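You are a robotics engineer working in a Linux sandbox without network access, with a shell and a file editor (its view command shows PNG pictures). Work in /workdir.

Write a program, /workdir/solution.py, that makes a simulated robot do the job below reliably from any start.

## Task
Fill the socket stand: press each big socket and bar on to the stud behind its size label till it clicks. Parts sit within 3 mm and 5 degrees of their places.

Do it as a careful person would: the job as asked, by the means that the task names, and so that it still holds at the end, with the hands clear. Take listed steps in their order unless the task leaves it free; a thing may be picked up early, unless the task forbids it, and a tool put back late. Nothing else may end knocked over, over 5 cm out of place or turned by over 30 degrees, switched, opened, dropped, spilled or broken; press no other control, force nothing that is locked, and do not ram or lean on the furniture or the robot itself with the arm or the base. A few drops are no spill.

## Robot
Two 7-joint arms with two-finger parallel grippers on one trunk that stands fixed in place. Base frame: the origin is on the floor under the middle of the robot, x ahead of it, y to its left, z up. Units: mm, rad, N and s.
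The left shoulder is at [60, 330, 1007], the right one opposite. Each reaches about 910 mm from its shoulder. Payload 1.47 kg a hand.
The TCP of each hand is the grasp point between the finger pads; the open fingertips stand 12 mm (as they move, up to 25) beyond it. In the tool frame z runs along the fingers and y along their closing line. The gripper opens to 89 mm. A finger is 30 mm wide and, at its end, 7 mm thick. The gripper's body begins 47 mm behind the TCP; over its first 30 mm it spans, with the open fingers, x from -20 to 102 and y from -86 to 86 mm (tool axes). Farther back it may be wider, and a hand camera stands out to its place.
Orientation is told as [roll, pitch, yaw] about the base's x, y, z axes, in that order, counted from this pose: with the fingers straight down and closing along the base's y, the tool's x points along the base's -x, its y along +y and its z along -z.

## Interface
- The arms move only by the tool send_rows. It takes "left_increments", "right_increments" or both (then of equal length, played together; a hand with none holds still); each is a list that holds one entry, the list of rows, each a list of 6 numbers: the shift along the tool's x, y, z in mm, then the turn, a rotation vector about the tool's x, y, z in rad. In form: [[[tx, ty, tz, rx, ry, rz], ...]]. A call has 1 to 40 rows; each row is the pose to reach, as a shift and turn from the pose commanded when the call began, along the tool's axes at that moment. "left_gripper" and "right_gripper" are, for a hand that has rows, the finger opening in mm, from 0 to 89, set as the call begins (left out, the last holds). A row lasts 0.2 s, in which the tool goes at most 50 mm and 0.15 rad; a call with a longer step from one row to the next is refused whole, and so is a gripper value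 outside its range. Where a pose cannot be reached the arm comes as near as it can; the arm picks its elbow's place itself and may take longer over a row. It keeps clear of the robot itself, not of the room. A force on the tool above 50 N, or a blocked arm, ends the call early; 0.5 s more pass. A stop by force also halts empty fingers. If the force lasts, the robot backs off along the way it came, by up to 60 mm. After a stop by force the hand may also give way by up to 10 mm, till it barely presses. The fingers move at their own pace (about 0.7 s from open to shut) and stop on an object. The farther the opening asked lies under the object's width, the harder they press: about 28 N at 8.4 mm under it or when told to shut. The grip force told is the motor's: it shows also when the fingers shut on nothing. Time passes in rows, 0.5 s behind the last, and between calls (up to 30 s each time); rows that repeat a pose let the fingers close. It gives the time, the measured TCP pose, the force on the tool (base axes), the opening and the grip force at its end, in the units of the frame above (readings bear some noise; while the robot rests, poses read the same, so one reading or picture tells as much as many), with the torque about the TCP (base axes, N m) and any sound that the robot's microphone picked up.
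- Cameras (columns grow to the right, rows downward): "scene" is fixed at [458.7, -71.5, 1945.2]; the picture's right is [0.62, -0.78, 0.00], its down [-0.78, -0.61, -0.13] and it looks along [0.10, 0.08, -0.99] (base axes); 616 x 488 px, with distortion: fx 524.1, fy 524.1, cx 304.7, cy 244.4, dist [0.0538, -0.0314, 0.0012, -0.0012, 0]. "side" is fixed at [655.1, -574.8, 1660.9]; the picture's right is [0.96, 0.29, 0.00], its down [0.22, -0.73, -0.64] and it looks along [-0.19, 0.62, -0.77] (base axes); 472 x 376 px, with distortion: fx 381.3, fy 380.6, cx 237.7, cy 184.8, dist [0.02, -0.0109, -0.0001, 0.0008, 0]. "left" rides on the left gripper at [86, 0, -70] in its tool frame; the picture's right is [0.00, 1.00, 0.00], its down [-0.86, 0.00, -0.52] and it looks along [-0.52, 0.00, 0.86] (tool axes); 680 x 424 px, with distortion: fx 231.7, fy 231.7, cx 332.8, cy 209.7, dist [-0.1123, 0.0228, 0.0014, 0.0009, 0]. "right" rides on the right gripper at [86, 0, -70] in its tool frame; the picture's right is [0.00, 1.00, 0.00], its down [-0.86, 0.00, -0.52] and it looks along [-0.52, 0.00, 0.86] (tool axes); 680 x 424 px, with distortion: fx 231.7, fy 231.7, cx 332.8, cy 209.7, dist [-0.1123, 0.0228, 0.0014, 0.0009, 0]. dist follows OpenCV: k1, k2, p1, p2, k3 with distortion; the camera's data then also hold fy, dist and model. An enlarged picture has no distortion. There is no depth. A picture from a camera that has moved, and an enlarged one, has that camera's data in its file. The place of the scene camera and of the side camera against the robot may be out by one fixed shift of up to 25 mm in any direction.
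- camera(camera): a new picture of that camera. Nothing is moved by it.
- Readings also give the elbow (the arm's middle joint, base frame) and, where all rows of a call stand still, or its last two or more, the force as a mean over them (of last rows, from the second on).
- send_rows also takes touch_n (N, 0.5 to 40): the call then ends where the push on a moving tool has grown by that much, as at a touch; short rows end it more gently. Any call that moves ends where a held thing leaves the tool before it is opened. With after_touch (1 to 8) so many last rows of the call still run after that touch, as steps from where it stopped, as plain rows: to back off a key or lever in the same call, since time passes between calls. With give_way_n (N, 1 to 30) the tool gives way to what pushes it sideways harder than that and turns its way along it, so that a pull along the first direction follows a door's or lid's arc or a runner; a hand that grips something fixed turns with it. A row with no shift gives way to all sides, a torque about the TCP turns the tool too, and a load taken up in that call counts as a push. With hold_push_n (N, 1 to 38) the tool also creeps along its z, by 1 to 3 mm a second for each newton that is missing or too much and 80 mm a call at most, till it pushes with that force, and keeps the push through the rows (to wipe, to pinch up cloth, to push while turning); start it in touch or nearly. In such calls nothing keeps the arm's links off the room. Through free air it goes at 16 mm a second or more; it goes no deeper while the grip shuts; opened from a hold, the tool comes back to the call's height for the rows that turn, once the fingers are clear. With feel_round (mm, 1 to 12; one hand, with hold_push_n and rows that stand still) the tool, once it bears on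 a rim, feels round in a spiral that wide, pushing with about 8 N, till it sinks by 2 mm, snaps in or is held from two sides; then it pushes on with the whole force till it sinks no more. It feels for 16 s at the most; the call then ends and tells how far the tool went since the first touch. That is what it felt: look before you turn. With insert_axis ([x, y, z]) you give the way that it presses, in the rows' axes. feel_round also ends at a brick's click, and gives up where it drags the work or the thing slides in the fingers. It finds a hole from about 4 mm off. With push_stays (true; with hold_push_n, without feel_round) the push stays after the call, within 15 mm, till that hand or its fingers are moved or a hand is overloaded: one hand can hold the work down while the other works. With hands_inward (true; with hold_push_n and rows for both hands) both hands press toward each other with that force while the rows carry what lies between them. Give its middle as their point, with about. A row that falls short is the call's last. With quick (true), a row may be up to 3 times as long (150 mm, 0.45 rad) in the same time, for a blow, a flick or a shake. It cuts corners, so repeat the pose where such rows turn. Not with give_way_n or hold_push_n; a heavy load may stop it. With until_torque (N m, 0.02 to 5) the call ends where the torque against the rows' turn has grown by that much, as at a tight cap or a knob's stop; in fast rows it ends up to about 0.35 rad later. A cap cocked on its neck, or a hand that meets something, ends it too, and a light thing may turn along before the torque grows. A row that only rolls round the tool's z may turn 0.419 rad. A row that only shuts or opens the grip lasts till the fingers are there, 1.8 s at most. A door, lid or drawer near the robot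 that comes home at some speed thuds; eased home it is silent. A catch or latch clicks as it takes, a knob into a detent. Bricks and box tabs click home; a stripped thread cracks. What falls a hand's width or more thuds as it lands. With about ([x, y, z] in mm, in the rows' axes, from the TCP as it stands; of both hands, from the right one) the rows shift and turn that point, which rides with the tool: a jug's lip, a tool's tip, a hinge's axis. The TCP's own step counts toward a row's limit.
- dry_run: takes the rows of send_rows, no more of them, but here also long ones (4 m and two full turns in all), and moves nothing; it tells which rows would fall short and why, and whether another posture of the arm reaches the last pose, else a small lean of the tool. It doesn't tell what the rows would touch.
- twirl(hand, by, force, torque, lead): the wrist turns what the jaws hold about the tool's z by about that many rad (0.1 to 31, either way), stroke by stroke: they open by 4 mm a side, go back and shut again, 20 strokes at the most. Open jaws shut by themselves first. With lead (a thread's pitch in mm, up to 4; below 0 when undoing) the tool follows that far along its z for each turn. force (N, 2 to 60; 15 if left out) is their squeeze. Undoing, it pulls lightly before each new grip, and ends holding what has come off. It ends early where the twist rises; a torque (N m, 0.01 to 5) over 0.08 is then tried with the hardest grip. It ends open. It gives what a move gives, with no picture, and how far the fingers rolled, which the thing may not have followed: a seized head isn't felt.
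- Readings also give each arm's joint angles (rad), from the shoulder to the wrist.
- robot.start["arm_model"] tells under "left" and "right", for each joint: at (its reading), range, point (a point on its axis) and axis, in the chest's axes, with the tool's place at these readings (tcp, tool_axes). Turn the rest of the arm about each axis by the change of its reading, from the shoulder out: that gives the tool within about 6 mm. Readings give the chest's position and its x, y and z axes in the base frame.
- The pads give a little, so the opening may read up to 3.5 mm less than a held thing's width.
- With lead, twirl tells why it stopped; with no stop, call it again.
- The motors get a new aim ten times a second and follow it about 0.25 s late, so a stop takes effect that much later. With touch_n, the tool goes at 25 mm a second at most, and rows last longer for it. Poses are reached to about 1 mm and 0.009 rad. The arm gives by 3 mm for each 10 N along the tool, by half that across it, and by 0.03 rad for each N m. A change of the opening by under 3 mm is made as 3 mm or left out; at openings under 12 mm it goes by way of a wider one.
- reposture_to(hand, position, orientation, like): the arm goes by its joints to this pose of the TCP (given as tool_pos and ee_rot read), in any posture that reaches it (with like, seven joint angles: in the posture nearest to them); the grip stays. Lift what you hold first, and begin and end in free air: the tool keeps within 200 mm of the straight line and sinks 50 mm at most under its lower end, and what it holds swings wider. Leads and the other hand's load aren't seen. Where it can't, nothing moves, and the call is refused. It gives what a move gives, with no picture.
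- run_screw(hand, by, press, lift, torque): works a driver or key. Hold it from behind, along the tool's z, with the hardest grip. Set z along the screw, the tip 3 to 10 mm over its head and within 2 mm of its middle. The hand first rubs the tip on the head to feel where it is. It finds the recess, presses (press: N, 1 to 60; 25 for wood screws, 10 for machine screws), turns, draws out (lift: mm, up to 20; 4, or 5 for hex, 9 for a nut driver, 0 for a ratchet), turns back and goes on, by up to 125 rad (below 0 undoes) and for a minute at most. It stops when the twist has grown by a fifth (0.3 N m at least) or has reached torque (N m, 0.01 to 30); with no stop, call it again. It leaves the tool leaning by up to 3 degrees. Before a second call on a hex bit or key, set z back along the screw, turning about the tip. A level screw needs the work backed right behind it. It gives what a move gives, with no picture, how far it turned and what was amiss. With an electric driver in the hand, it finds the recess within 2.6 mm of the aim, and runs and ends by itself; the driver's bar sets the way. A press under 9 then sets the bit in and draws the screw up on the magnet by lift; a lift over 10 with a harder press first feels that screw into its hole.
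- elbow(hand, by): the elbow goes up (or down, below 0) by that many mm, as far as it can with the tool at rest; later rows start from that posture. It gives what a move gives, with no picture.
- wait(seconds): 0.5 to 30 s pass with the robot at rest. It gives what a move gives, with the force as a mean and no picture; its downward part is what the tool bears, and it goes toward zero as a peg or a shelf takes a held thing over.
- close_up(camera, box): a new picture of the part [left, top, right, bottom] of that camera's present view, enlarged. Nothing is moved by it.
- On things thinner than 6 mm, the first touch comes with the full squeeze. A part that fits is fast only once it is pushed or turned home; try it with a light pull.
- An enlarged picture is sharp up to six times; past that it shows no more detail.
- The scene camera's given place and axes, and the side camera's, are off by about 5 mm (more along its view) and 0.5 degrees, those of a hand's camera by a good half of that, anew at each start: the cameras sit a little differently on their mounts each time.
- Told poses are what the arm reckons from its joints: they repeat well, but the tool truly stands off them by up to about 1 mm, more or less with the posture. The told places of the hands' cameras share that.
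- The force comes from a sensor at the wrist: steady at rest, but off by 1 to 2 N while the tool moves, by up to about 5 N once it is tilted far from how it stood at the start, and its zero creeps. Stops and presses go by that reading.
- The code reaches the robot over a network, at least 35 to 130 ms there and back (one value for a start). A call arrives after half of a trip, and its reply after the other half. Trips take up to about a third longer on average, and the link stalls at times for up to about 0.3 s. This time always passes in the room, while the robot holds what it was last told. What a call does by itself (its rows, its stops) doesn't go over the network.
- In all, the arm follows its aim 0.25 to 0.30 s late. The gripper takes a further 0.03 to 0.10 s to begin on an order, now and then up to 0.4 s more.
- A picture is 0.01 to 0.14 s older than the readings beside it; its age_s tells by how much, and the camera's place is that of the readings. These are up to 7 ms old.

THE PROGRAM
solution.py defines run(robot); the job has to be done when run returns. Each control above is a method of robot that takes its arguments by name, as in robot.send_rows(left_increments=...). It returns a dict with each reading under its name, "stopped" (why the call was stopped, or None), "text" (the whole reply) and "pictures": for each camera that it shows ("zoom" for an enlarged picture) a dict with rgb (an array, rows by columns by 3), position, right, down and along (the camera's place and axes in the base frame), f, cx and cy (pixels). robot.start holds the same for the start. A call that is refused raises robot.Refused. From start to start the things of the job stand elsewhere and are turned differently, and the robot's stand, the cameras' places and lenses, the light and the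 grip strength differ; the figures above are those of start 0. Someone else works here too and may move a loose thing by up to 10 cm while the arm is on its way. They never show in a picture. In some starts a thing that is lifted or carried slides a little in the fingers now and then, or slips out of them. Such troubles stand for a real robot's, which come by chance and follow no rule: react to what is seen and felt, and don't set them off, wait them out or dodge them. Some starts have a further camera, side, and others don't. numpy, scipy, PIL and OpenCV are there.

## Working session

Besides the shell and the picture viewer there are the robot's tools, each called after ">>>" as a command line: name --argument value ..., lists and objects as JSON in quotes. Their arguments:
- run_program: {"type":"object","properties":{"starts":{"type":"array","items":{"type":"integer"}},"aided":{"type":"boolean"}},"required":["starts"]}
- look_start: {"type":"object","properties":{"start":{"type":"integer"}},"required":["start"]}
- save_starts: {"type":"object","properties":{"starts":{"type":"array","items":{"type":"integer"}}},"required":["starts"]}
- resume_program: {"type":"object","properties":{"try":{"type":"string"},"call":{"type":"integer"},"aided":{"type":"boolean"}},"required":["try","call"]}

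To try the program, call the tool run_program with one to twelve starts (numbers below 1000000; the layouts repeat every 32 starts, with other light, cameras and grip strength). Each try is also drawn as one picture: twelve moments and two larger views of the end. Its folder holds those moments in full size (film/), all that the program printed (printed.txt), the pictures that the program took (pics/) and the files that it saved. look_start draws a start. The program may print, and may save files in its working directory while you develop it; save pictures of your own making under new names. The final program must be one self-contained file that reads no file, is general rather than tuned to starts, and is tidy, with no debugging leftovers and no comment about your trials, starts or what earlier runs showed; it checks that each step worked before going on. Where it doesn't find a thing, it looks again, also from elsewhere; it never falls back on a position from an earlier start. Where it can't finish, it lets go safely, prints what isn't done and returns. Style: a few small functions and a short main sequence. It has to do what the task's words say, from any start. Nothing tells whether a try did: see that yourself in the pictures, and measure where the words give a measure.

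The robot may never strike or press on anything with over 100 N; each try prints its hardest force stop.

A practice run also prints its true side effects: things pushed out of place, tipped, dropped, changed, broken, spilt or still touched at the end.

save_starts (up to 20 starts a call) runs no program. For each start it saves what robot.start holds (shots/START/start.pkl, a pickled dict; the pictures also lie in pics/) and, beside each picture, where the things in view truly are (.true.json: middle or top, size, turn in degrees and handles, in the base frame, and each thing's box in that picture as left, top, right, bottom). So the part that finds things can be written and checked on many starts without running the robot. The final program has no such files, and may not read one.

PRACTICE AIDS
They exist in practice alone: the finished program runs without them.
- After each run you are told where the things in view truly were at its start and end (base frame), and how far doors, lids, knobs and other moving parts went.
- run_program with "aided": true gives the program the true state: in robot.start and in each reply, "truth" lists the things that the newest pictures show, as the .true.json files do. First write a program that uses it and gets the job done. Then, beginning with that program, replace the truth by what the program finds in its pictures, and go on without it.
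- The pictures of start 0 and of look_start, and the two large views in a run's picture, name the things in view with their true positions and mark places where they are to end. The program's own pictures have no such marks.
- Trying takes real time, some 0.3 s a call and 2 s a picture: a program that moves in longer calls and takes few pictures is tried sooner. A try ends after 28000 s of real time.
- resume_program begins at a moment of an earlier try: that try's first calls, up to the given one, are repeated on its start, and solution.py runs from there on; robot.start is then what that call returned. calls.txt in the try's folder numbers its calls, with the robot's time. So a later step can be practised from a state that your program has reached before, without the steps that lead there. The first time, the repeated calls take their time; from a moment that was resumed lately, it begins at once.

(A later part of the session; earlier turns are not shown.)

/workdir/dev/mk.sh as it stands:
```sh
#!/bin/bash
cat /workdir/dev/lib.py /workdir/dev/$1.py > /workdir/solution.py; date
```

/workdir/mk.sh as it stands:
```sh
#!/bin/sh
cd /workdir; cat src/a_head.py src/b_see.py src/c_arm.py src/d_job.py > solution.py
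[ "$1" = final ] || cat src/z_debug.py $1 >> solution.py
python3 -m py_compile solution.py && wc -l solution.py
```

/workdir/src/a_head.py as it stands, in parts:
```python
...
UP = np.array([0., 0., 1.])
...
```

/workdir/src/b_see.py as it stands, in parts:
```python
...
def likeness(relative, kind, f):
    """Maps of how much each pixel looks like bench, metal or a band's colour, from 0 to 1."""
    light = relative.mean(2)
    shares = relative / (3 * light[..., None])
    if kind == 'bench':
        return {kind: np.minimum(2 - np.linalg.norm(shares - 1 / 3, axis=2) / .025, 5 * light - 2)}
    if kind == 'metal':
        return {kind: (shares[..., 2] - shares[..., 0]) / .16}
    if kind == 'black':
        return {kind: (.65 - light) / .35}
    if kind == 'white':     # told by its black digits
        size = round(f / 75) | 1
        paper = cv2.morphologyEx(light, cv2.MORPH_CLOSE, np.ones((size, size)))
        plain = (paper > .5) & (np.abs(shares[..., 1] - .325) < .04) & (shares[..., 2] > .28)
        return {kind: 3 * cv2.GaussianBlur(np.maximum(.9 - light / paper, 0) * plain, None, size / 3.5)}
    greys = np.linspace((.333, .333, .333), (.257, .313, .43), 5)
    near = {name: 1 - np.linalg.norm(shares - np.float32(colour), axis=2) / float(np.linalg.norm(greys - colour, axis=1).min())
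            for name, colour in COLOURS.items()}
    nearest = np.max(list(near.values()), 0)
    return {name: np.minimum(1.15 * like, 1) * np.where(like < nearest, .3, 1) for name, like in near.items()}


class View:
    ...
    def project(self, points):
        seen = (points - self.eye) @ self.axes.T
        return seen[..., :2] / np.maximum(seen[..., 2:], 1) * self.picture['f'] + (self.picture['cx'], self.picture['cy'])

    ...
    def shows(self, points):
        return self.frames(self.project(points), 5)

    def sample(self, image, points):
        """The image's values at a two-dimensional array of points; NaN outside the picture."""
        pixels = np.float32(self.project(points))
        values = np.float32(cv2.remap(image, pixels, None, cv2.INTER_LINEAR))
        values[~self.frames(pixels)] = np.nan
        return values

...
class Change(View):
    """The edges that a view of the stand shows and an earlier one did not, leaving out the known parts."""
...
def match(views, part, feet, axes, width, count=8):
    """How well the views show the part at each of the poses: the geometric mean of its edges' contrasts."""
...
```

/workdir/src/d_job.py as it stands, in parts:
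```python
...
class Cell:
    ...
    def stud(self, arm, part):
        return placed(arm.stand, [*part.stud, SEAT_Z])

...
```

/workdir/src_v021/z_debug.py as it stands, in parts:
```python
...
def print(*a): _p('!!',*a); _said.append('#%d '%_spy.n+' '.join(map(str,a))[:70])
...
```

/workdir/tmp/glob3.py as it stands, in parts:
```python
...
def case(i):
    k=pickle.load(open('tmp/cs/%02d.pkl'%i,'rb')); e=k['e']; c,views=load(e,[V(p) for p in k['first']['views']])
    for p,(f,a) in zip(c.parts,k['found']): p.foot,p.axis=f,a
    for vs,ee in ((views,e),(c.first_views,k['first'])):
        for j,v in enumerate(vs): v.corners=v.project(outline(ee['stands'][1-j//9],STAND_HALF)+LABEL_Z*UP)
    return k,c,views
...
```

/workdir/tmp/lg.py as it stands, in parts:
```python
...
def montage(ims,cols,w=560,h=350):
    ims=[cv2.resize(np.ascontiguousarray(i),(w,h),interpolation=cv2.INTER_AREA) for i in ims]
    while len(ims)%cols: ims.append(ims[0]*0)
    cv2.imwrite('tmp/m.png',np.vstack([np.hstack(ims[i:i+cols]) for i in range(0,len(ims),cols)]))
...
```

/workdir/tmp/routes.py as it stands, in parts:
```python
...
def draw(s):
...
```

```bash
cd /workdir && sed -n 330,620p src/d_job.py; cat src/z_debug.py
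```

```text
    yaws = np.tile(np.arange(0, 360, 20), len(best))
    spots, costs = spots[best].repeat(18, 0), costs[best].repeat(18)
    if flat:
        axes = heading(yaws + azimuth(grip.axis))
        spots = spots + part.radius * UP - part.length / 2 * axes
        after = [righting_grasps(replace(part, foot=foot, axis=axis, astray=False), cell.bench)[0] for foot, axis in zip(spots, axes)]
        costs += np.minimum(rate(arm, terrain, arm.unwound(after), hand_points(2 * part.radius + 12)), 30)
    poses = arm.unwound(grip.poses(spots, yaws))
    costs += rate(arm, terrain, raised(poses, 5), hand_points(grip.width(part) + 12))
    return poses[costs.argmin()] if np.isfinite(costs.min()) else None


@dataclass
class Way:
    """A way to take a part one step on."""
    cost: float
    arm: Arm
    grasp: np.ndarray
    step: str           # 'seat' it, 'stand' it on the bench or 'lay' it there
    goal: np.ndarray = None


def poor_hold(part, grasps):
    """A cost for pads that would cover little of a lying part's axis."""
    line = (part.foot + np.arange(3, part.length - 2)[:, None] * part.axis - grasps[:, None, :3]) @ tool_axes(grasps)
    tip = fingertip(Grip.of(part, grasps[0]).width(part))
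    covered = ((np.abs(line[..., 0]) < 13) & (line[..., 2] < tip - 2) & (line[..., 2] > -10)).sum(1)
    return np.where(covered < 8, np.inf, np.maximum(18 - covered, 0) / 2)


def rated(arm, terrain, part, grasps, costs, step):
    """The grasps as ways to that step, at these costs and what it takes to get the open fingers there."""
    grasps = arm.unwound(grasps)
    costs = costs + rate(arm, terrain, grasps, hand_points(Grip.of(part, grasps[0]).width(part) + spare(part)))
    for failed in part.fumbled:
        apart = np.linalg.norm(grasps[:, :3] - failed[:3] + (tool_axes(grasps) - tool_axes(failed)) @ (0, 0, 20), axis=1)
        costs += 8 * np.maximum(1 - apart / 30 - np.abs(wrap(grasps[:, 3] - failed[3], 180)) / 60, 0)
    return [Way(cost, arm, grasp, step) for cost, grasp in zip(costs, grasps) if np.isfinite(cost)]


def lying_ways(cell, arm, terrain, part):
    """Ways to stand a lying part up, and dearer ones, off its middle or shallow if need be, to lay it somewhere better."""
    ways = [] if part.astray else rated(arm, terrain, part, righting_grasps(part, cell.bench), 0, 'stand')
    for turn in range(0, 360, 90 if part.length < 80 else 180):
        play = 9 if turn % 180 else part.length / 2.2 - 5
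        options = lattice(range(-30, 61, 15), np.linspace(-play, play, 7), (16, 8, 5)).reshape(-1, 3)
        grasps = np.array([lying_grasp(part, cell.bench, turn, *option) for option in options])
        costs = 7 + 3 * part.relays + turn % 180 / 30 + np.abs(options - (0, 0, 16)) @ (1 / 30, 1 / 6, 1 / 4)
        ways += rated(arm, terrain, part, grasps, costs + poor_hold(part, grasps), 'lay')
    return ways


def overturned_ways(cell, arm, terrain, part):
    """Ways to lay down a part that stands on its head: those that would stand it there, played backwards."""
    flat = replace(part, foot=(cell.bench + part.radius) * UP, axis=heading(0.))
    grips = [Grip.of(flat, grasp).levelled(True) for grasp in righting_grasps(flat, cell.bench)]
    grasps = [grip.poses(part.foot + part.length * part.axis, range(0, 360, 10)) for grip in grips]
    return rated(arm, terrain, part, np.vstack(grasps), 0, 'lay')


def upright_ways(cell, arm, terrain, part):
    """Ways to take an upright part to its stud, and dearer ones to stand it somewhere better."""
    grasps = upright_grasps(part)
    picks = rated(arm, terrain, part, grasps, (grasps[:, 4] / 16) ** 2, 'stand')
    ways = [replace(way, cost=way.cost + 10 + 3 * part.relays) for way in picks]
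    if picks and not part.astray:
        homes = np.array([stud_poses(arm, arm.stand, part, Grip.of(part, way.grasp)) for way in picks])
        costs = rate(arm, terrain, homes.reshape(-1, 5), hand_points(2 * part.radius + LET_GO_BY)).reshape(-1, 4)
        ways += [Way(way.cost + costs[k, j], arm, way.grasp, 'seat', homes[k, j]) for k, way in enumerate(picks) for j in range(4)]
    return ways


def plan(cell, part):
    """The cheapest way to take a part one step on; dear ones are taken only after it has had to wait."""
    terrains = {arm: cell.terrain(arm, part) for arm in cell.arms}
    ways_for = upright_ways if part.upright else overturned_ways if part.on_end else lying_ways
    ways = [way for arm in cell.arms for way in ways_for(cell, arm, terrains[arm], part) if way.cost < 12 + 8 * part.setbacks]
    for _ in range(12):
        if not ways:
            break
        best = min(ways, key=lambda way: way.cost)
        arm, grip = best.arm, Grip.of(part, best.grasp).levelled(best.step != 'lay')
        if best.goal is None:
            best.goal = bench_pose(cell, arm, terrains[arm], part, grip)
        if best.goal is not None:
            cell.make_room(arm)
            route = terrains[arm].low_route(arm, best.grasp, best.goal, grip.points(part))
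            if arm.reaches(np.vstack([raised(best.grasp, HOVER), best.grasp, route[:-2:3], route[-2:]])):
                return best
        ways = [way for way in ways if (way.arm, way.step) != (arm, best.step) or np.abs(way.grasp - best.grasp)[3:].max() > 8]
    raise Blocked(f'no clear way to take {part.name}')


# ---------------------------------------------------------------- handling

def aim(arm, part):
    """Checks from just above a part that it is still there; gives how far off it stands."""
    view = arm.look(part.foot + part.axis * part.length / 2, 2.5)
    if part.on_end:
        seen = sightings([view], part, around(part, part, arm.stand[2], 6, 2), (1.5, 1, .8, .7, .7, .7), 1)
        if seen and seen[0][0] > .18:
            return seen[0][2] - part.foot
    elif not view.like('bench', core(part, part.foot, part.axis)[None]).mean() > .6:
        return np.zeros(3)
    raise Setback(f'{part.name} is gone')


def pick(cell, arm, part, grasp):
    """Closes the fingers on a part and gives how it sits in them."""
    width = Grip.of(part, grasp).width(part)
    cell.travel(arm, raised(grasp, HOVER), width + spare(part))
    off = np.zeros(3) if part.astray else aim(arm, part)
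    grasp, part.foot = grasp + np.r_[off, 0, 0], part.foot + off
    arm.settle()
    part.fumbled.append(grasp)
    arm.go(raised(grasp, HOVER - 10))
    if arm.move(grasp, stride=5, touch_n=5) and arm.pose[2] > grasp[2] + 3:
        raise Setback(f'the fingers met something over {part.name}')
    arm.set_gap(0)
    if not -4.5 - 2 * (part.radius - part.top_radius) < arm.opening() - width < 2 + 3 * part.astray:
        raise Setback(f'the fingers did not close on {part.name}')
    part.fumbled.clear()
    grip = Grip.of(part, np.r_[arm.measured()[:4], grasp[4]])
    grip.foot[1] = -grip.axis[1] * part.length / 2
    return grip


def carry(cell, arm, part, grip, goal):
    arm.go(cell.terrain(arm, part).low_route(arm, arm.pose, goal, grip.points(part)), stride=20)


def let_go(arm, by):
    arm.set_gap(arm.opening() + by)
    arm.go(raised(arm.pose, HOVER))


def set_down(cell, arm, part, grip, goal):
    carry(cell, arm, part, grip, raised(goal, 25))
    arm.move(raised(goal, -15), stride=2, touch_n=3)
    turn = Rotation.from_euler('z', goal[3], degrees=True)
    part.foot, part.axis, part.astray = goal[:3] + turn.apply(grip.foot), turn.apply(grip.axis), False
    let_go(arm, 12)


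def push(arm, zero, force, lowest):
    """Presses down step by step, giving way sideways, until a click, that force or that height."""
    for _ in range(20):
        if arm.clicked or arm.force()[2] - zero[2] > force or arm.measured()[2] < lowest:
            break
        arm.move(arm.pose + np.r_[.3 * (arm.force() - zero)[:2], -2.5, 0, 0], stride=1.5)


def relax(arm):
    arm.move(raised(arm.pose, arm.measured()[2] - arm.pose[2]))


def enter(arm, pose):
    """Lowers the part towards this pose with less force than would slide it in the fingers; gives the height left.

    A part that hangs on the stud's chamfer is turned to and fro until its square drops in.
    """
    arm.go([raised(arm.pose, pose[2] + 22 - arm.pose[2]), raised(pose, 22)])
    zero = arm.force()
    arm.move(pose, stride=2, touch_n=3)
    push(arm, zero, 7.5, pose[2])
    for turn in (4, -4, 8, -8, 0):
        if not arm.clicked and HANGS[0] < arm.measured()[2] - pose[2] < HANGS[1]:
            arm.go(np.r_[arm.pose[:3], pose[3] + turn, pose[4]])
            push(arm, zero, 7.5, pose[2])
    return arm.measured()[2] - pose[2], zero


def engage(arm, home):
    """Gets the part over its stud, trying near by where it rests on the top, and pushes as hard as the grip holds."""
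    spots = [np.r_[home[:3] + x * heading(home[3]) + y * heading(home[3] + 90), home[3] + turn, home[4]]
             for x, y, turn in PROBES]
    heights = []
    for spot in spots:
        height, zero = enter(arm, spot)
        heights.append(height)
        if arm.clicked or height < max(HANGS[1], max(heights) - 5):
            break
    else:
        height, zero = enter(arm, spots[np.argmin(heights)])
        if height > np.median(heights) - 2.5:
            return False
    push(arm, zero, 21, arm.measured()[2] - min(height + 2, 10))
    relax(arm)
    return True


def press(arm, part, top):
    """Presses on the rim of a part that stands on its stud, with the fingertips; gives whether it is home."""
    edge = tool_axes(arm.pose) @ (-15 * np.sign(round(arm.pose[4] / 10)), 0, 25)
    home = np.r_[top - edge, arm.pose[3:]]
    arm.set_gap(max(2 * part.rim - 9, 3))
    arm.settle()
    arm.go(raised(home, 15))
    zero = arm.force()
    arm.move(raised(home, -4), stride=2, touch_n=3)
    push(arm, zero, 32, home[2] - 4)
    solid = arm.force()[2] - zero[2] > 30 and abs(arm.measured()[2] - home[2]) < 1.5
    relax(arm)
    arm.move(raised(home, 15), gap=2 * part.radius + LET_GO_BY)
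    return arm.clicked or solid


def seat(cell, arm, part, grip, home):
    before, opening = arm.look(part.foot, 1.7), arm.opening()
    carry(cell, arm, part, grip, raised(home, 35))
    view = arm.look(cell.stud(arm, part) + 25 * UP, 1.7)
    sunk, sure = slide(before, view, part)
    if not -3 < sunk < 8 or sure < .38 or abs(arm.opening() - opening) > 1.3:
        raise Setback(f'{part.name} has slid in the fingers')
    stand = sight_stand(cell, arm, [view], 0)
    grip = replace(grip, foot=grip.foot - max(sunk, 0) * UP)
    home = min(stud_poses(arm, stand, part, grip), key=lambda pose: abs(pose[3] - home[3]))
    arm.settle()
    arm.clicked = False
    if not engage(arm, home):
        arm.go(raised(arm.pose, 25), stride=5)
        raise Setback(f'{part.name} does not go on its stud')
    let_go(arm, LET_GO_BY)
    part.seated = arm.clicked or press(arm, part, placed(stand, [*part.stud, SEAT_Z + part.length]))
    if not part.seated:
        raise Setback(f'{part.name} did not click')


def advance(cell, part):
    """Takes a part one step on: on to its stud if it can be, else upright or to a better place."""
    if not part.astray:
        part = inspect(cell, part)
    way = plan(cell, part)
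    grip = pick(cell, way.arm, part, way.grasp)
    try:
        (seat if way.step == 'seat' else set_down)(cell, way.arm, part, grip.levelled(way.step != 'lay'), way.goal)
    except Setback:
        if way.arm.holding():
            goal = bench_pose(cell, way.arm, cell.terrain(way.arm, part), part, grip)
            set_down(cell, way.arm, part, grip, way.grasp if goal is None else goal)
        raise
    part.relays = part.relays + 1 if part.upright == (grip.axis[2] > .7) else 0


def let_all_go(cell):
    for arm in cell.arms:
        if arm.holding():
            arm.move(raised(arm.pose, cell.bench + 25 - arm.pose[2]), stride=5, touch_n=3)
        if arm.gap == 0:
            arm.set_gap(max(arm.opening() + LET_GO_BY, 30))
    cell.make_room()


def fill(cell):
    """Works through the parts that are known, small ones first, until a setback calls for a new look at the bench."""
    while known := [part for part in cell.waiting() if part.foot is not None and part.setbacks < 12 and part.relays < 6]:
        part = min(known, key=lambda part: part.length // 50 + .3 * (part.setbacks + part.waited) - 4 * part.astray - .1 * part.upright)
        try:
            advance(cell, part)
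        except Blocked:
            part.setbacks += 1
            part.waited += 1
        except Setback:
            part.setbacks += 1
            raise


def work(cell):
    if cell.first_views is None:
        find_stand(cell)
    survey(cell)
    fill(cell)


def run(robot):
    cell, fruitless = Cell(robot), 0
    while cell.waiting() and fruitless < 10:
        left = len(cell.waiting())
        for step in (work, let_all_go):
            try:
                step(cell)
            except (Setback, robot.Refused) as trouble:
                print(trouble)
        fruitless = fruitless + 1 if len(cell.waiting()) == left else 0
    print('Not on their studs:', [part.name for part in cell.waiting()] or 'none')


# ---- development logging
import pickle as _pk, time as _tm, traceback as _tb, builtins as _bi, sys as _sys
np.set_printoptions(precision=1,suppress=True,linewidth=200)
_NAMES=['short ten','short twelve','short thirteen','short fourteen','short fifteen','short seventeen','short nineteen','short twenty-two','deep thirteen','deep seventeen','deep nineteen','deep twenty-one','deep twenty-four','short half-inch bar','long half-inch bar']
_SHORT=dict(zip(_NAMES,[p.name for p in socket_set()])); _SHORT['socket stand']='stand'
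_lines=[]; _said=[]
def _p(*a): _lines.append(' '.join(map(str,a)))
def print(*a): _p('!!',*a); _said.append('#%d '%_spy.n+' '.join(map(str,a))[:70])
class _Spy:
    def __init__(s,r): s._r=r; s.start=r.start; s.Refused=r.Refused; s.n=0; s.pics=0; s.clock=0; s.truth={}; s.fresh=set(); s.verbose=False; s.held=None; s.note(r.start); s.lowelbow=2000; s.grip=None
    def note(s,rep):
        if rep.get('truth'): s.fresh=set()
        for t in rep.get('truth') or []:
            n=_SHORT.get(t['name'].replace(' millimetre socket',''),t['name']); o=s.truth.get(n)
            if o is not None and n!=s.held and (np.linalg.norm(np.subtract(o['centre'],t['centre']))>(1.5 if n=='stand' else 4)): _p('   [truth] %s moved %s -> %s tilt %s yaw %s->%s (call %d)'%(n,o['centre'],t['centre'],t['tilt'],o['yaw'],t['yaw'],s.n))
            s.truth[n]=t; s.fresh.add(n)
    def __getattr__(s,name):
        f=getattr(s._r,name)
        def g(**kw):
            rep=f(**kw); s.n+=1; s.clock=rep.get('clock',s.clock); s.note(rep); s.last=rep
            if name in('close_up','camera'): s.pics+=1
            side='left' if 'left_increments' in kw else 'right'
            if name=='send_rows':
                s.lowelbow=min(s.lowelbow,rep[side+'_elbow'][2])
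                if s.verbose or rep.get('heard') or (rep['stopped'] and ('touch_n' not in kw or 'held' in rep['stopped'])): _p('      #%d'%s.n,np.array(rep[side+'_tool_pos']),'F',np.array(rep[side+'_contact_force']),'gap',rep[side+'_finger_gap'],str(rep['stopped'] or '')[:170],rep.get('heard') or '')
                if 'short' in rep['text']: _p('      #%d SHORT'%s.n,[l[:200] for l in rep['text'].split('\n') if 'short' in l],rep[side+'_joint angles'])
            elif rep.get('heard'): _p('      #%d heard'%s.n,rep['heard'])
            if name=='dry_run' and 'every row is in reach' not in rep['text']: _p('      dry:',rep['text'].strip()[:260].replace('\n',' '))
            return rep
        return g
_spy=None; _log=[]; _cell=[]
def _wrap(name,before=None,after=None,owner=None):
    f=getattr(owner,name) if owner else globals().get(name)
    if f is None: return
    def g(*a,**k):
        if before: before(*a,**k)
        r=f(*a,**k)
        if after: after(r,*a,**k)
        return r
    if owner: setattr(owner,name,g)
    else: globals()[name]=g
def _tr(part):
    t=_spy.truth.get(part.name)
    if t is None or part.foot is None: return ''
    return 'err %s yaw %.1f tilt %s'%(part.foot+part.axis*part.length/2-t['centre'],wrap(part.yaw-t['yaw'],90),t['tilt'])
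def _pack(v):
    p={k:x for k,x in v.picture.items() if k!='rgb'}; p['jpg']=cv2.imencode('.png',v.picture['rgb'])[1]; p['mount']=getattr(v,'mount_',np.zeros(6)); p['wood']=getattr(v,'wood_',WOOD); return p
def _looked(v,arm,point,zoom):
    v.mount_=arm.mount.copy(); v.wood_=arm.wood; who=_sys._getframe(2).f_code.co_name
    if who not in('sweep',): _log.append(dict(kind=who,n=_spy.n,view=_pack(v),side=arm.side,stand=arm.stand,pose=arm.measured(),part=_spy.held,truth=dict(_spy.truth),fresh=set(_spy.fresh),grip=_spy.grip,bench=_cell[0].bench,gap=arm.opening()))
_wrap('look',after=_looked,owner=Arm)
_wrap('__init__',after=lambda r,c,robot:_cell.append(c),owner=Cell)
def _surveyed(r,cell,views):
    _p('survey #%d t=%.0f:'%(_spy.n,_spy.clock),' '.join(p.name+('?' if p.foot is None else '(ASTRAY)' if p.astray else '' if p.upright else '(L)')+';' for p in cell.waiting()))
    for p in cell.waiting():
        t=_spy.truth.get(p.name)
        if t and p.foot is None: _p('   SURVEY MISS',p.name,t['centre'],t['tilt'])
        elif t and np.linalg.norm(p.foot+p.axis*p.length/2-t['centre'])>5: _p('   SURVEY BAD',p.name,_tr(p))
    _log.append(dict(kind='survey',n=_spy.n,views=[_pack(v) for v in views],stands=[a.stand for a in cell.arms],bench=cell.bench,truth=dict(_spy.truth),seated=[p.seated for p in cell.parts]))
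    h=cell.terrain(cell.arms[0]).heights; cv2.imwrite('map%d.png'%_spy.n,np.clip(h*2.,0,255).astype(np.uint8)[::-1,::-1])
_wrap('survey',before=lambda cell:setattr(_spy,'held',None))
_wrap('find_stand',after=lambda r,cell,*a:_p('stand',[a.stand for a in cell.arms],'mounts',[a.mount for a in cell.arms],'wood',[a.wood for a in cell.arms]))
_wrap('map_bench',after=_surveyed)
def _insp(cell,part): _p('== %s #%d t=%.0f'%(part.name,_spy.n,_spy.clock),'ASTRAY %s %s %s'%(part.foot,part.axis*100,_tr(part)) if part.astray else ''); _spy.held=None
def _insp2(r,cell,part): _p('   seen',r.name,r.foot,'' if r.upright else 'lying %.0f'%azimuth(r.axis),_tr(r))
_wrap('inspect',after=_insp2); _wrap('advance',before=_insp)
def _J(arm): return 'J'+str(np.array(arm.reading[arm.side+'_joint angles']))
def _inhand(arm):
    t=_spy.truth.get(_spy.held); m=arm.measured(); g=_spy.grip; part=[p for p in _cell[0].parts if p.name==_spy.held][0]
    if not t: return ''
    c=placed(m[:4],g['foot']+g['axis']*part.length/2)
    return 'INHAND %s t%s y%d'%((np.array(t['centre'])-c)@np.array([heading(m[3]),heading(m[3]+90),UP]).T,t['tilt'],wrap(t['yaw']-m[3]-g['turn'],90).round())
_wrap('plan',after=lambda r,*a:_p('   plan',r.arm.side,r.grasp,'->',r.goal,r.step,'cost %.0f'%r.cost))
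def _picked(r,cell,arm,part,g): _spy.held=part.name; _spy.grip=dict(r.__dict__); _p('   picked #%d gap'%_spy.n,arm.opening(),'off',arm.measured()-arm.pose,_inhand(arm),_J(arm))
_wrap('pick',after=_picked)
def _slid(r,b,a,part): _p('   slide',np.array(r[:1]),'%.2f'%r[1]); _log.append(dict(kind='slide',n=_spy.n,foot=part.foot,part=part.name,r=r))
_wrap('slide',after=_slid)
_wrap('sight_stand',after=lambda r,cell,arm,views,reach:_p('   stand',r-arm.stand,'labels',len(find_labels(views[0],cell.parts,arm.stand,4)),'off',arm.measured()-arm.pose,len(views)==1 and _inhand(arm),_J(arm)))
def _miss(arm):
    t=_spy.truth.get(_spy.held); st=_spy.truth.get('stand'); part=[p for p in _cell[0].parts if p.name==_spy.held][0]
    if not t: return ''
    e=np.array(t['centre'])-placed([*st['centre'][:2],900,arm.stand[3]],[*part.stud,SEAT_Z+part.length/2]); m=arm.pose
    return 'TRUE %s t%s y%d'%(e@np.array([heading(m[3]),heading(m[3]+90),UP]).T,t['tilt'],wrap(t['yaw']-arm.stand[3],90).round())
_wrap('enter',after=lambda r,arm,pose:_p('   enter h %.1f'%r[0],'F',arm.force()-r[1],arm.clicked,_miss(arm)))
_wrap('push',before=lambda *a:setattr(_spy,'verbose',True),after=lambda *a:setattr(_spy,'verbose',False))
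_wrap('engage',after=lambda r,arm,home:_p('   ENGAGED',_spy.held,r,'click',arm.clicked,'pitch %.0f depth %.1f'%(home[4],arm.measured()[2]-home[2]),_miss(arm)))
_wrap('press',before=lambda arm,part,top:_p('   before press',_miss(arm)),after=lambda r,arm,part,top:(_p('   PRESSED',part.name,r,'click',arm.clicked,_miss(arm)),_said.append('press %s %s'%(part.name,arm.clicked))))
_wrap('let_go',before=lambda arm,by:_p('   let go F',arm.force(),arm.measured(),_J(arm)))
_wrap('lift_elbow',before=lambda arm:abs(arm.joints()[2])>.8 and _p('   elbow',arm.side,_J(arm),arm.pose),after=lambda r,arm:abs(arm.joints()[2])>.7 and _p('   elbow ->',_J(arm)),owner=Arm)
_wrap('cramped',after=lambda r,arm:r and _p('   cramped',arm.side,_J(arm)),owner=Arm)
_plan=plan
def plan(cell,part):
    try: return _plan(cell,part)
    except Blocked: _p('   BLOCKED',part.name); _said.append('B '+part.name); raise
_run=run
def run(robot):
    global _spy
    _spy=_Spy(robot); t0=_tm.process_time()
    try: _run(_spy)
    except Exception: _p(_tb.format_exc()); _said.append('CRASH '+_tb.format_exc()[-200:])
    if _spy.truth:
        _spy.held=None; _spy.camera(camera='scene'); st=_spy.truth['stand']; yaw=_cell[0].arms[0].stand[3]; fr=[*st['centre'][:2],900,yaw+wrap(st['yaw']-yaw,180)]; bad=[]
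        for p in socket_set():
            t=_spy.truth[p.name]; e=np.array(t['centre'])-placed(fr,[*p.stud,SEAT_Z+p.length/2])
            if np.hypot(*e[:2])>3.5 or abs(e[2])>1.1 or t['tilt']>2: bad.append('%s %s t%s'%(p.name,e.round(),t['tilt']))
        _said.append('VERDICT '+('ALL SEATED' if not bad else '; '.join(bad)))
    _said.append('calls %d pics %d clock %.0f cpu %.0f elbow %.0f MB %d'%(_spy.n,_spy.pics,_spy.clock,_tm.process_time()-t0,_spy.lowelbow,__import__('resource').getrusage(0).ru_maxrss/1024))
    _bi.print(' | '.join(_said[-12:])); open('dbg.txt','w').write('\n'.join(_lines+_said[-2:])+'\n')
    _pk.dump(_log,open('log.pkl','wb'))
```

```bash
cd /workdir && cat tmp/glob3.py; echo ------; cat tmp/rescue_plan.py; echo ------; cat tmp/plan32.py; echo -----; cat tmp/ev.sh; ls tmp/cs; cat tmp/prep2.py
```

```text
import sys; sys.path.insert(0,'tmp'); from stray import *
def case(i):
    k=pickle.load(open('tmp/cs/%02d.pkl'%i,'rb')); e=k['e']; c,views=load(e,[V(p) for p in k['first']['views']])
    for p,(f,a) in zip(c.parts,k['found']): p.foot,p.axis=f,a
    for vs,ee in ((views,e),(c.first_views,k['first'])):
        for j,v in enumerate(vs): v.corners=v.project(outline(ee['stands'][1-j//9],STAND_HALF)+LABEL_Z*UP)
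    return k,c,views
if __name__=='__main__':
  for i in [int(a) for a in sys.argv[1:]]:
    k,c,views=case(i); [p for p in c.parts if p.name==k['name']][0].foot=None
    rec=[]; orig=off.assign; miss=c.missing(); t0=time.time()
    def spy(cell,found,astray): rec.extend(found); orig(cell,found,astray)
    off.assign=spy; off.find_astray(c,views); off.assign=orig
    for p in miss:
        t=k['e']['truth'][p.name]; f=sorted([r for r in rec if r[1] is p],key=lambda r:-r[0])
        print(i,p.name,'t%d z%d'%(t['tilt'],t['centre'][2]-900),'%.0fs'%(time.time()-t0),'MISS' if p.foot is None else 'OK' if np.linalg.norm(p.foot+p.axis*p.length/2-t['centre'])<5.5 else 'WRONG',' | '.join('%.2f %s t%.0f h%.0f'%(s,np.int32((fo+a*p.length/2-t['centre']).round()),np.degrees(np.arccos(a[2])),azimuth(a)) for s,_,fo,a in f[:2]),flush=True)
    pickle.dump([(p.foot,p.axis,p.astray) for p in c.parts],open('tmp/cs/%02d.res'%i,'wb'))
------
import sys; sys.path.insert(0,'tmp'); from glob3 import *
for i in map(int,sys.argv[1:]):
    k,c,views=case(i); res=pickle.load(open('tmp/cs/%02d.res'%i,'rb'))
    for p,(f,a,x) in zip(c.parts,res): p.foot,p.axis,p.astray=f,a,x
    p=[p for p in c.parts if p.name==k['name']][0]
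    if p.foot is None: continue
    off.map_bench(c,views)
    for n in range(8):
        p.setbacks=p.waited=n
        try: w=plan(c,p)
        except Blocked: continue
        g=Grip.of(p,w.grasp); print(i,k['case'],'waits',n,w.arm.side,w.step,'turn %d'%wrap(w.grasp[3]-azimuth(p.axis)).round(),'pitch',w.grasp[4],'centre',g.foot+g.axis*p.length/2,'cost %.0f'%w.cost,'->',w.goal); break
    else: print(i,k['case'],'BLOCKED')
------
import sys,json,glob; sys.path.insert(0,'tmp'); from off import *
def truth(s):
    seen={}
    for f in glob.glob('shots/%d/pics/*.true.json'%s):
        for t in json.load(open(f))['things']: seen[t['name'].replace(' millimetre socket','')]=t
    return seen
def setup(s):
    T=truth(s); c=mkcell(); st=T['socket stand']
    for a in c.arms:
        a.stand=np.r_[st['centre'][:2],900,st['yaw']]
        a.reaches=(lambda a:lambda g:np.isfinite(a.strain(g[-1:])).all() and (np.linalg.norm(a.wrist(np.vstack([np.linspace(p,q,10) for p,q in zip(g,g[1:])]))-a.shoulder,axis=1)<648).all())(a)
    c.ground=[outline(a.stand,STAND_HALF)[:,:2]]; c.clutter=np.zeros(MAP_SIZE,np.uint8)
    for p,n in zip(c.parts,NAMES):
        t=T[n]; p.axis=UP if t['tilt']<45 else heading(t['yaw']); p.foot=np.array(t['centre'])-p.axis*p.length/2; p.yaw=t['yaw']; c.ground.append(core(p,p.foot,p.axis)[:,:2])
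    top=cv2.fillConvexPoly(np.zeros(MAP_SIZE,np.uint8),cv2.convexHull(np.int32(np.vstack(c.ground)-CORNER)[:,::-1].copy()),1); c.room=distances(cv2.dilate(top,disc(35)))-16
    return c
if __name__=='__main__':
  import off
  verbose=len(sys.argv)==2
  for s in map(int,sys.argv[1:]):
    c=setup(s); line=[]; t0=time.time(); rng=np.random.default_rng(s); n=[0]
    def advance(c,p):
        try: w=plan(c,p)
        except Blocked: line.append('B:'+p.name); raise
        g,goal=w.grasp,w.goal; grip=Grip.of(p,g).levelled(w.step!='lay'); n[0]+=1
        if verbose: print('%8s'%p.name,' ' if p.upright else 'L',w.arm.side,g,goal,w.step,w.cost)
        if w.step=='seat':
            p.seated=True
            if abs(g[4])>=20: line.append('%s@%d'%(p.name,g[4]))
        else:
            turn=Rotation.from_euler('z',goal[3],degrees=True); was=p.upright; p.foot,p.axis=goal[:3]+turn.apply(grip.foot),turn.apply(grip.axis); p.relays=p.relays+1 if was==p.upright else 0; p.yaw=goal[3]+grip.turn+(0 if was else rng.uniform(0,90))
            line.append(('relay ' if was else 'up%d '%g[4] if p.upright else 'lay%d '%wrap(g[3]-azimuth(p.axis)-g[3]+goal[3]).round())+p.name)
    off.advance=advance; off.fill(c)
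    print(s,n[0],'%.0fs'%(time.time()-t0),', '.join(line),'LEFT '+str([p.name for p in c.waiting()]) if c.waiting() else '',flush=True)
-----
#!/bin/sh
# condensed events of a run
grep -E "DROP|SURVEY|^==.*ASTRAY|^!!|BLOCKED|PRESSED|VERDICT" runs/$1/dbg.txt | sed -e 's/the \(left\|right\) arm was stopped: stopped in row [0-9]* ([a-z ]*):/\1:/' -e 's/; the commanded pose.*//' -e 's/ (the readings.*//' -e 's/  */ /g' | awk '!/^ SURVEY/ || !seen[substr($0,1,24)]++' | grep -v '^!! dropped' | cut -c1-${2:-130}
00.pkl
00.res
01.pkl
01.res
02.pkl
02.res
03.pkl
03.res
04.pkl
04.res
05.pkl
05.res
06.pkl
06.res
07.pkl
07.res
08.pkl
08.res
09.pkl
09.res
10.pkl
10.res
11.pkl
11.res
12.pkl
12.res
13.pkl
13.res
14.pkl
14.res
15.pkl
15.res
16.pkl
16.res
17.pkl
17.res
18.pkl
19.pkl
20.pkl
21.pkl
22.pkl
23.pkl
24.pkl
25.pkl
26.pkl
27.pkl
28.pkl
29.pkl
30.pkl
31.pkl
32.pkl
33.pkl
import sys; sys.path.insert(0,'tmp'); from stray import *
CASES=['021_start20:152:12','021_start20:685:22','021_start20:912:17 deep','021_start20:1047:24 deep','021_start21:289:22','021_start21:455:22','021_start21:952:13 deep','021_start23:334:14','021_start23:2397:bar 125','021_start25:654:19','021_start25:1372:bar 75','021_start24:1115:24 deep','021_start20:249:14','021_start23:1469:13 deep','021_start23:2177:bar 75','021_start25:155:13']
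for i,cs in enumerate(CASES):
    if i%2!=int(sys.argv[1]): continue
    run,n,name=cs.split(':'); es=list(entries(run,'survey')); e=[e for e in es if e['n']==int(n)][0]
    c,views=load(es[0],None); off.find_on_bench(c,views); off.map_bench(c,views); ground=c.ground; miss0=[p.name for p in c.missing()]
    c,views=load(e,None); c.ground=ground; off.find_on_bench(c,views)
    k=dict(case=cs,name=name,e=e,first=dict(es[0],views=es[0]['views'][:18]),found=[(p.foot,p.axis) for p in c.parts]); e['views']=e['views'][:18]
    pickle.dump(k,open('tmp/cs/%02d.pkl'%(i+18),'wb'))
    for p in c.waiting():
        t=e['truth'][p.name]
        if p.name==name or p.foot is None or np.linalg.norm(p.foot+p.axis*p.length/2-t['centre'])>5 or abs(np.degrees(np.arccos(p.axis[2]))-t['tilt'])>20: print(i+18,cs,miss0,p.name,None if p.foot is None else (p.foot+p.axis*p.length/2,p.axis),t['centre'],t['tilt'],flush=True)
```

```bash
cd /workdir && cat tmp/stray.py tmp/off.py; ./mk.sh; (python3 tmp/glob3.py 18 20 22 24 26 28 30 32 > tmp/o1 2>&1 &  python3 tmp/glob3.py 19 21 23 25 27 29 31 33 16 > tmp/o2 2>&1; wait); cat tmp/o1 tmp/o2
```

```text
import sys; sys.path.insert(0,'tmp'); from lg import *
import off
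def V(p): return View(unpack(p),p['mount'],p.get('wood',WOOD))
def load(e,first):
    c=mkcell(); c.bench=e['bench']
    for a,st in zip(c.arms,e['stands']): a.stand=st
    for p,x in zip(c.parts,e['seated']):
        p.seated=x; p.foot,p.axis=(c.stud(c.arms[0],p) if x else None),UP
    c.first_views=first; return c,[V(p) for p in e['views'][:18]]
def draw(v,p,f,a,im,col):
    for s in (0,p.length): cv2.circle(im,tuple(np.int32(v.project(f+s*a))),3,col,-1 if s==0 else 1)
    cv2.line(im,tuple(np.int32(v.project(f))),tuple(np.int32(v.project(f+p.length*a))),col,1)
if __name__=='__main__':
  ims=[]
  for pat in sys.argv[1:]:
    pat,*ns=pat.split(':'); first={}
    for e in entries(pat,'survey'):
        if e['run'] not in first: first[e['run']]=[V(p) for p in e['views'][:18]]; continue
        if ns and str(e['n']) not in ns: continue
        c,views=load(e,first[e['run']]); t0=time.time()
        off.find_on_bench(c,views); rec=[]; orig=off.assign
        def spy(cell,found,astray): rec.extend(found); orig(cell,found,astray)
        miss=c.missing(); off.assign=spy
        if miss: off.find_astray(c,views)
        off.assign=orig
        for p in c.waiting():
            t=e['truth'].get(p.name)
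            if p not in miss:
                if t and np.linalg.norm(p.foot+p.axis*p.length/2-t['centre'])>5: print(e['run'],e['n'],p.name,'BENCH BAD',p.foot,t['centre'])
                continue
            mine=sorted([r for r in rec if r[1] is p],key=lambda r:-r[0])
            print(e['run'],e['n'],p.name,t and (t['centre'],t['tilt'],t['yaw']),'%.0fs'%(time.time()-t0),'GOT' if p.foot is not None else 'MISS',' | '.join('%.2f %s t%.0f h%.0f'%(s,(f+a*p.length/2-(t['centre'] if t else 0)).round(),np.degrees(np.arccos(a[2])),azimuth(a)) for s,_,f,a in mine[:3]),flush=True)
            if t:
                cen=np.array(t['centre'],float)
                for v in sorted(views,key=lambda v:np.linalg.norm(v.eye[:2]-cen[:2]))[:2]:
                    im=v.picture['rgb'][...,::-1].copy()
                    if mine: draw(v,p,*mine[0][2:],im,(0,0,255))
                    x,y=np.int32(v.project(cen)); im=cv2.copyMakeBorder(im,400,400,400,400,0)[y+325:y+475,x+300:x+500].copy()
                    if im.size: cv2.putText(im,'%s %s'%(e['run'][4:].replace('start',''),p.name),(2,12),0,.4,(0,255,255),1); ims.append(im)
  if ims: montage(ims[:24],min(6,len(ims)),240,180)
import sys,pickle,time,types
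sys.path.insert(0,'.')
exec(''.join(open('src/%s.py'%n).read() for n in ('a_head','b_see','c_arm','d_job')))
np.set_printoptions(precision=1,suppress=True,linewidth=200)
NAMES=['short ten','short twelve','short thirteen','short fourteen','short fifteen','short seventeen','short nineteen','short twenty-two','deep thirteen','deep seventeen','deep nineteen','deep twenty-one','deep twenty-four','short half-inch bar','long half-inch bar']
def unpack(p): return dict(p,rgb=cv2.imdecode(p['jpg'],1))
def mkcell():
    r=types.SimpleNamespace(start=pickle.load(open('shots/0/start.pkl','rb'))); c=Cell(r); c.make_room=lambda a=None:None
    for a in c.arms: a.reaches=lambda g:True; a.pose=a.rest.copy()
    return c
if __name__=='__main__':
  for s in map(int,sys.argv[1:]):
    d=pickle.load(open('runs/011_start%d/data.pkl'%s,'rb')); c=mkcell()
    for a in c.arms: a.stand=d['stand_'+a.side]-[0,0,12,0]
    [p.update(rgb=p['rgb'][:int(p['cy']+.15*p['f'])]) for p in d['survey']]; t0=time.time()
    survey(c,[View(p,d['mount_'+p['side']]) for p in d['survey']]); print('survey',time.time()-t0,[p.name for p in c.parts if p.foot is None])
    t0=time.time(); h=c.terrain(c.arms[0]).heights; print('terrain',time.time()-t0); cv2.imwrite('tmp/a.png',np.dstack([np.clip(h*2.,0,255).astype(np.uint8)]*2+[c.bare*60+h])[::-1,::-1])
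    for p,n in zip(c.parts,NAMES): p.yaw=d['truth'][n]['yaw']
    for _ in range(40):
        if not c.waiting(): break
        p=min(c.waiting(),key=lambda part:(part.setbacks,part.length//50,not part.upright)); t0=time.time()
        try: arm,g,grip,goal,on=plan(c,p,12+8*p.setbacks)
        except Blocked as e: print(e); p.setbacks+=1; continue
        print('%8s'%p.name,' ' if p.upright else 'L',arm.side,g,goal,on,'%.1fs'%(time.time()-t0))
        if on: p.seated=True
        else:
            turn=Rotation.from_euler('z',goal[3],degrees=True); p.foot,p.axis=goal[:3]+turn.apply(grip.foot),turn.apply(grip.axis); p.relays+=1; p.yaw=goal[3]+grip.turn
1462 solution.py
18 12 t3 z50 19s OK 0.55 [ 0  0 -1] t0 h0 | 0.41 [-1  1 -4] t21 h-85
20 19 t90 z-887 29s MISS 0.21 [275 473 908] t58 h-0 | 0.19 [260 462 897] t105 h79
20 17 deep t53 z33 29s OK 0.74 [ 0  0 -1] t55 h-2 | 0.34 [ 0 -4  0] t59 h15
22 22 t180 z19 8s WRONG 0.47 [ 0  0 10] t0 h0 | 0.39 [5 1 2] t98 h-153
24 13 deep t4 z68 14s OK 0.48 [-1 -1  1] t0 h0 | 0.29 [-11 -29 -42] t94 h-117
26 12 t90 z-889 51s MISS 0.21 [ 239 -500  942] t0 h0 | 0.20 [ 255 -333  933] t0 h0
26 19 t0 z-881 51s MISS 0.16 [225  -4 933] t0 h0 | 0.14 [283 -18 912] t103 h17
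26 bar 75 t94 z-890 51s MISS 0.26 [-64 238 898] t92 h-92 | 0.26 [-36 273 986] t0 h0
26 bar 125 t0 z84 51s MISS 0.38 [ 1 95  9] t0 h0 | 0.35 [  1 107  32] t0 h0
28 bar 75 t0 z59 12s MISS 0.30 [-4 46 35] t0 h0 | 0.25 [-63 -53  34] t0 h0
30 14 t90 z22 15s OK 0.72 [0 0 0] t90 h-119 | 0.35 [-4  2 -1] t89 h-94
32 12 t90 z-889 39s MISS 0.21 [ 239 -499  942] t0 h0 | 0.20 [ 265 -201  933] t0 h0
32 19 t0 z-881 39s MISS 0.18 [288  99 929] t59 h148 | 0.18 [224  -9 932] t0 h0
32 bar 75 t94 z-890 39s MISS 0.25 [-36 271 985] t0 h0 | 0.23 [-40 299 925] t31 h160
19 19 t90 z-887 27s MISS 0.15 [147 221 935] t73 h-95 | 0.15 [150 202 910] t109 h69
19 22 t5 z48 27s WRONG 0.45 [ 0 -4 -4] t0 h0 | 0.44 [-1 -1 -9] t37 h-69
21 19 t90 z-887 32s MISS 0.19 [155 299 940] t0 h0 | 0.19 [154 343 956] t0 h0
21 24 deep t0 z68 32s OK 0.58 [ 0  0 -1] t0 h0 | 0.30 [ -7 -18   4] t38 h85
23 22 t180 z19 9s WRONG 0.45 [-1  2  7] t0 h0 | 0.38 [ -4 -10  11] t62 h73
25 12 t90 z-889 26s MISS 0.17 [ 317 -391  923] t85 h97 | 0.17 [ 319 -386  909] t104 h-86
25 14 t52 z36 26s OK 0.46 [ 0  4 -2] t76 h-89 | 0.34 [ -1  -9 -11] t55 h-93
27 19 t180 z19 10s WRONG 0.42 [1 0 9] t0 h0 | 0.37 [ 1 -1 -6] t50 h86
29 24 deep t90 z35 12s OK 0.43 [ 0  1 -1] t91 h129 | 0.20 [ 1  2 -2] t55 h153
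31 12 t90 z-889 38s MISS 0.20 [ 239 -499  941] t0 h0 | 0.16 [ 250 -429  942] t0 h0
31 19 t0 z-881 38s MISS 0.19 [224  -9 931] t0 h0 | 0.12 [227 -23 930] t0 h0
31 13 deep t90 z11 38s MISS 0.23 [-226  156   63] t0 h0 | 0.22 [-155  209   83] t0 h0
33 13 t8 z49 14s OK 0.48 [0 1 0] t0 h0 | 0.35 [-2  2  3] t46 h-90
16 14 t99 z24 29s OK 0.50 [-4  0  1] t105 h19 | 0.33 [-13   6   2] t107 h-73
16 bar 75 t0 z59 29s MISS 0.26 [  1  -4 -11] t0 h0 | 0.24 [-35 152 -48] t109 h30
```

```bash
cd /workdir && cat > tmp/own.py <<'EOF'
import sys; sys.path.insert(0,'tmp'); from glob3 import *
ims=[]
for a in sys.argv[1:]:
    i,name=a.split(':'); k,c,views=case(int(i)); p=[p for p in c.parts if p.name==name][0]; p.foot=None
    t=k['e']['truth'][name]; cen=np.array(t['centre'],float); foot=cen-p.length/2*UP
    known=[q for q in c.parts if q.foot is not None]
    ch=[Change(v,f,known) for v,f in zip(views,c.first_views)]
    ch=sorted([v for v in ch if v.shows(foot)],key=lambda v:np.linalg.norm(v.eye[:2]-cen[:2]))
    print(a,len(ch),'match at truth',match(ch,p,foot[None],UP[None],1.5,16), 'stud off',foot-c.stud(c.arms[0],p),foot-c.stud(c.arms[1],p))
    for v in ch[:6]:
        im=v.picture['rgb'][...,::-1].copy()
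        x,y=np.int32(v.project(cen)); 
        b=np.isnan(v.blind); im[b]=im[b]//2+np.uint8([0,0,100])
        draw(v,p,foot,UP,im,(0,255,0))
        im=cv2.copyMakeBorder(im,400,400,400,400,0)[y+325:y+475,x+300:x+500].copy(); ims.append(im)
montage(ims,6,300,225)
EOF
python3 tmp/own.py "28:bar 75" "26:bar 125" "16:bar 75"; cat tmp/lg.py
```

```text
28:bar 75 6 match at truth [0.1] stud off [ 0.8 -0.9  3. ] [-0.7  0.2  1.6]
26:bar 125 6 match at truth [0.1] stud off [ 0.9 -0.   3.4] [ 0.5 -1.2  2.2]
16:bar 75 7 match at truth [0.1] stud off [2.1 0.  2.6] [-0.3 -1.4  1.1]
import sys; sys.path.insert(0,'tmp'); from off import *
import glob
def entries(pattern,*kinds):
    for r in sorted(glob.glob('runs/'+pattern)):
        try: log=pickle.load(open(r+'/log.pkl','rb'))
        except FileNotFoundError: continue
        for e in log:
            if e['kind'] in kinds: e['run']=r[5:]; yield e
def view(e): return View(unpack(e['view']),e['view']['mount'],e['view'].get('wood',WOOD))
def montage(ims,cols,w=560,h=350):
    ims=[cv2.resize(np.ascontiguousarray(i),(w,h),interpolation=cv2.INTER_AREA) for i in ims]
    while len(ims)%cols: ims.append(ims[0]*0)
    cv2.imwrite('tmp/m.png',np.vstack([np.hstack(ims[i:i+cols]) for i in range(0,len(ims),cols)]))
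def shown(e):
    im=unpack(e['view'])['rgb'][...,::-1].copy(); cv2.putText(im,'%s #%d %s'%(e['run'],e['n'],e['part']),(4,18),0,.6,(0,255,255),2); return im
PARTS={p.name:p for p in socket_set()}
```

View /workdir/tmp/m.png

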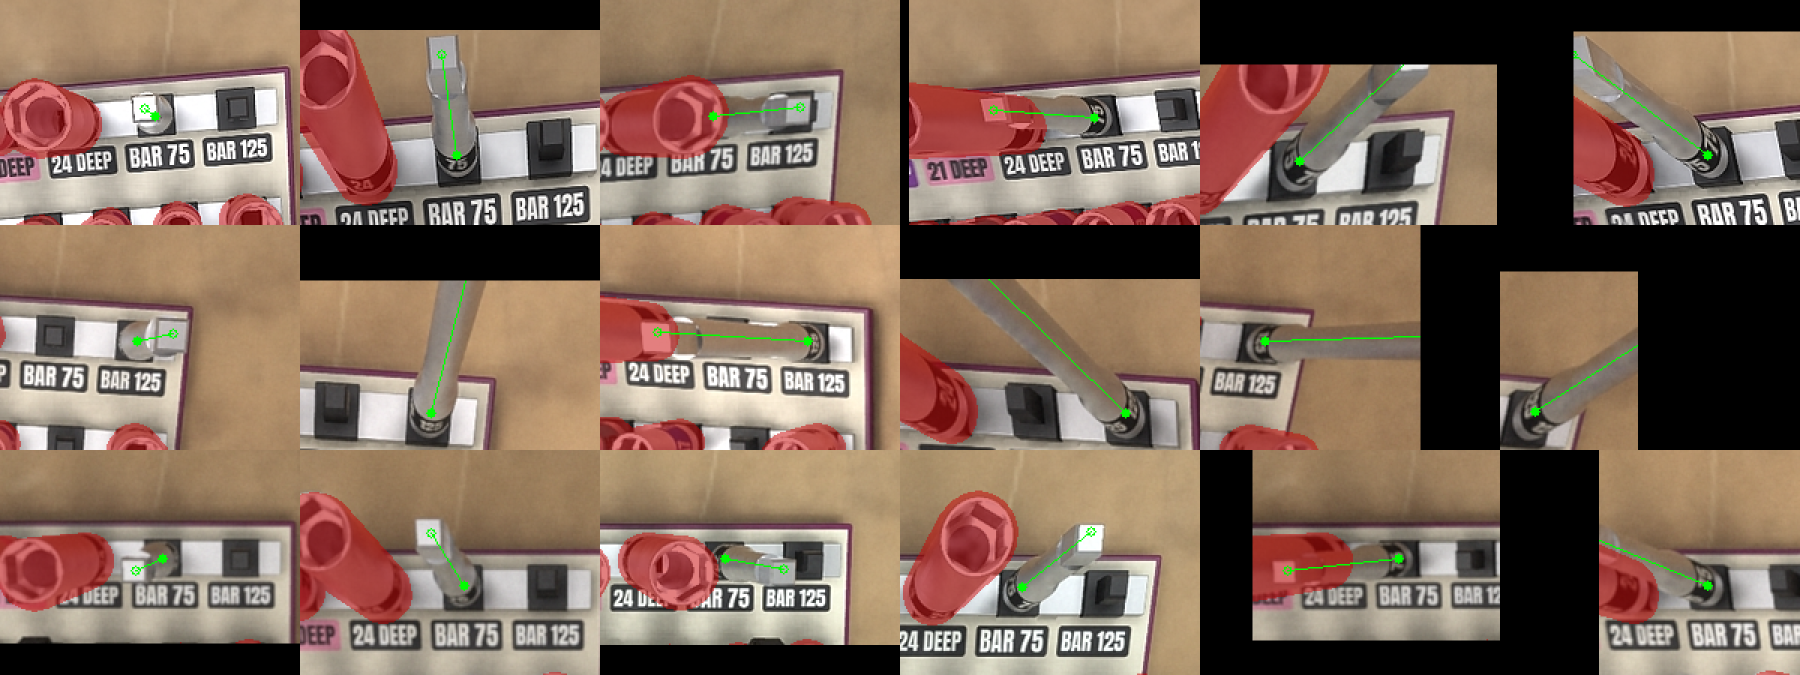

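```bash
cd /workdir && python3 - <<'EOF'
import re
s=open('src/b_see.py').read()
s=s.replace("""        if kind == 'metal':
            now, before = (self.sample(tones, inner)""","""        if kind in ('metal', 'black'):
            now, before = (self.sample(tones, inner)""")
open('src/b_see.py','w').write(s)
EOF
cat > tmp/own2.py <<'EOF'
import sys; sys.path.insert(0,'tmp'); from glob3 import *
np.set_printoptions(precision=2)
for a in sys.argv[1:]:
    i,name=a.split(':'); k,c,views=case(int(i)); p=[p for p in c.parts if p.name==name][0]; p.foot=None
    t=k['e']['truth'][name]; cen=np.array(t['centre'],float); foot=cen-p.length/2*UP
    known=[q for q in c.parts if q.foot is not None]
    ch=[Change(v,f,known) for v,f in zip(views,c.first_views)]
    ch=sorted([v for v in ch if v.shows(foot)],key=lambda v:np.linalg.norm(v.eye[:2]-cen[:2]))
    e0=off.edges; out=[]
    for rise in (1,0):
      for j in range(len(e0(p,rise,1.5,16))):
        off.edges=lambda part,r,w,n:[e0(part,rise,w,n)[j]]
        out.append(off.match(ch,p,foot[None],UP[None],1.5,16)[0])
    off.edges=e0
    print(a,np.array(out))
EOF
python3 tmp/own2.py "28:bar 75" "26:bar 125" "16:bar 75" "21:24 deep" "24:13 deep" "18:12" "33:13"
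```

```text
28:bar 75 [0.64 0.64 0.64 0.62 0.33]
26:bar 125 [0.65 0.51 0.59 0.48 0.36]
16:bar 75 [0.6  0.73 0.54 0.4  0.31]
21:24 deep [0.69 0.7  0.67 0.57 0.64]
24:13 deep [0.38 0.57 0.32 0.54 0.49]
18:12 [0.4  0.69 0.33 0.69 0.75]
33:13 [0.33 0.73 0.23 0.76 0.62]
```

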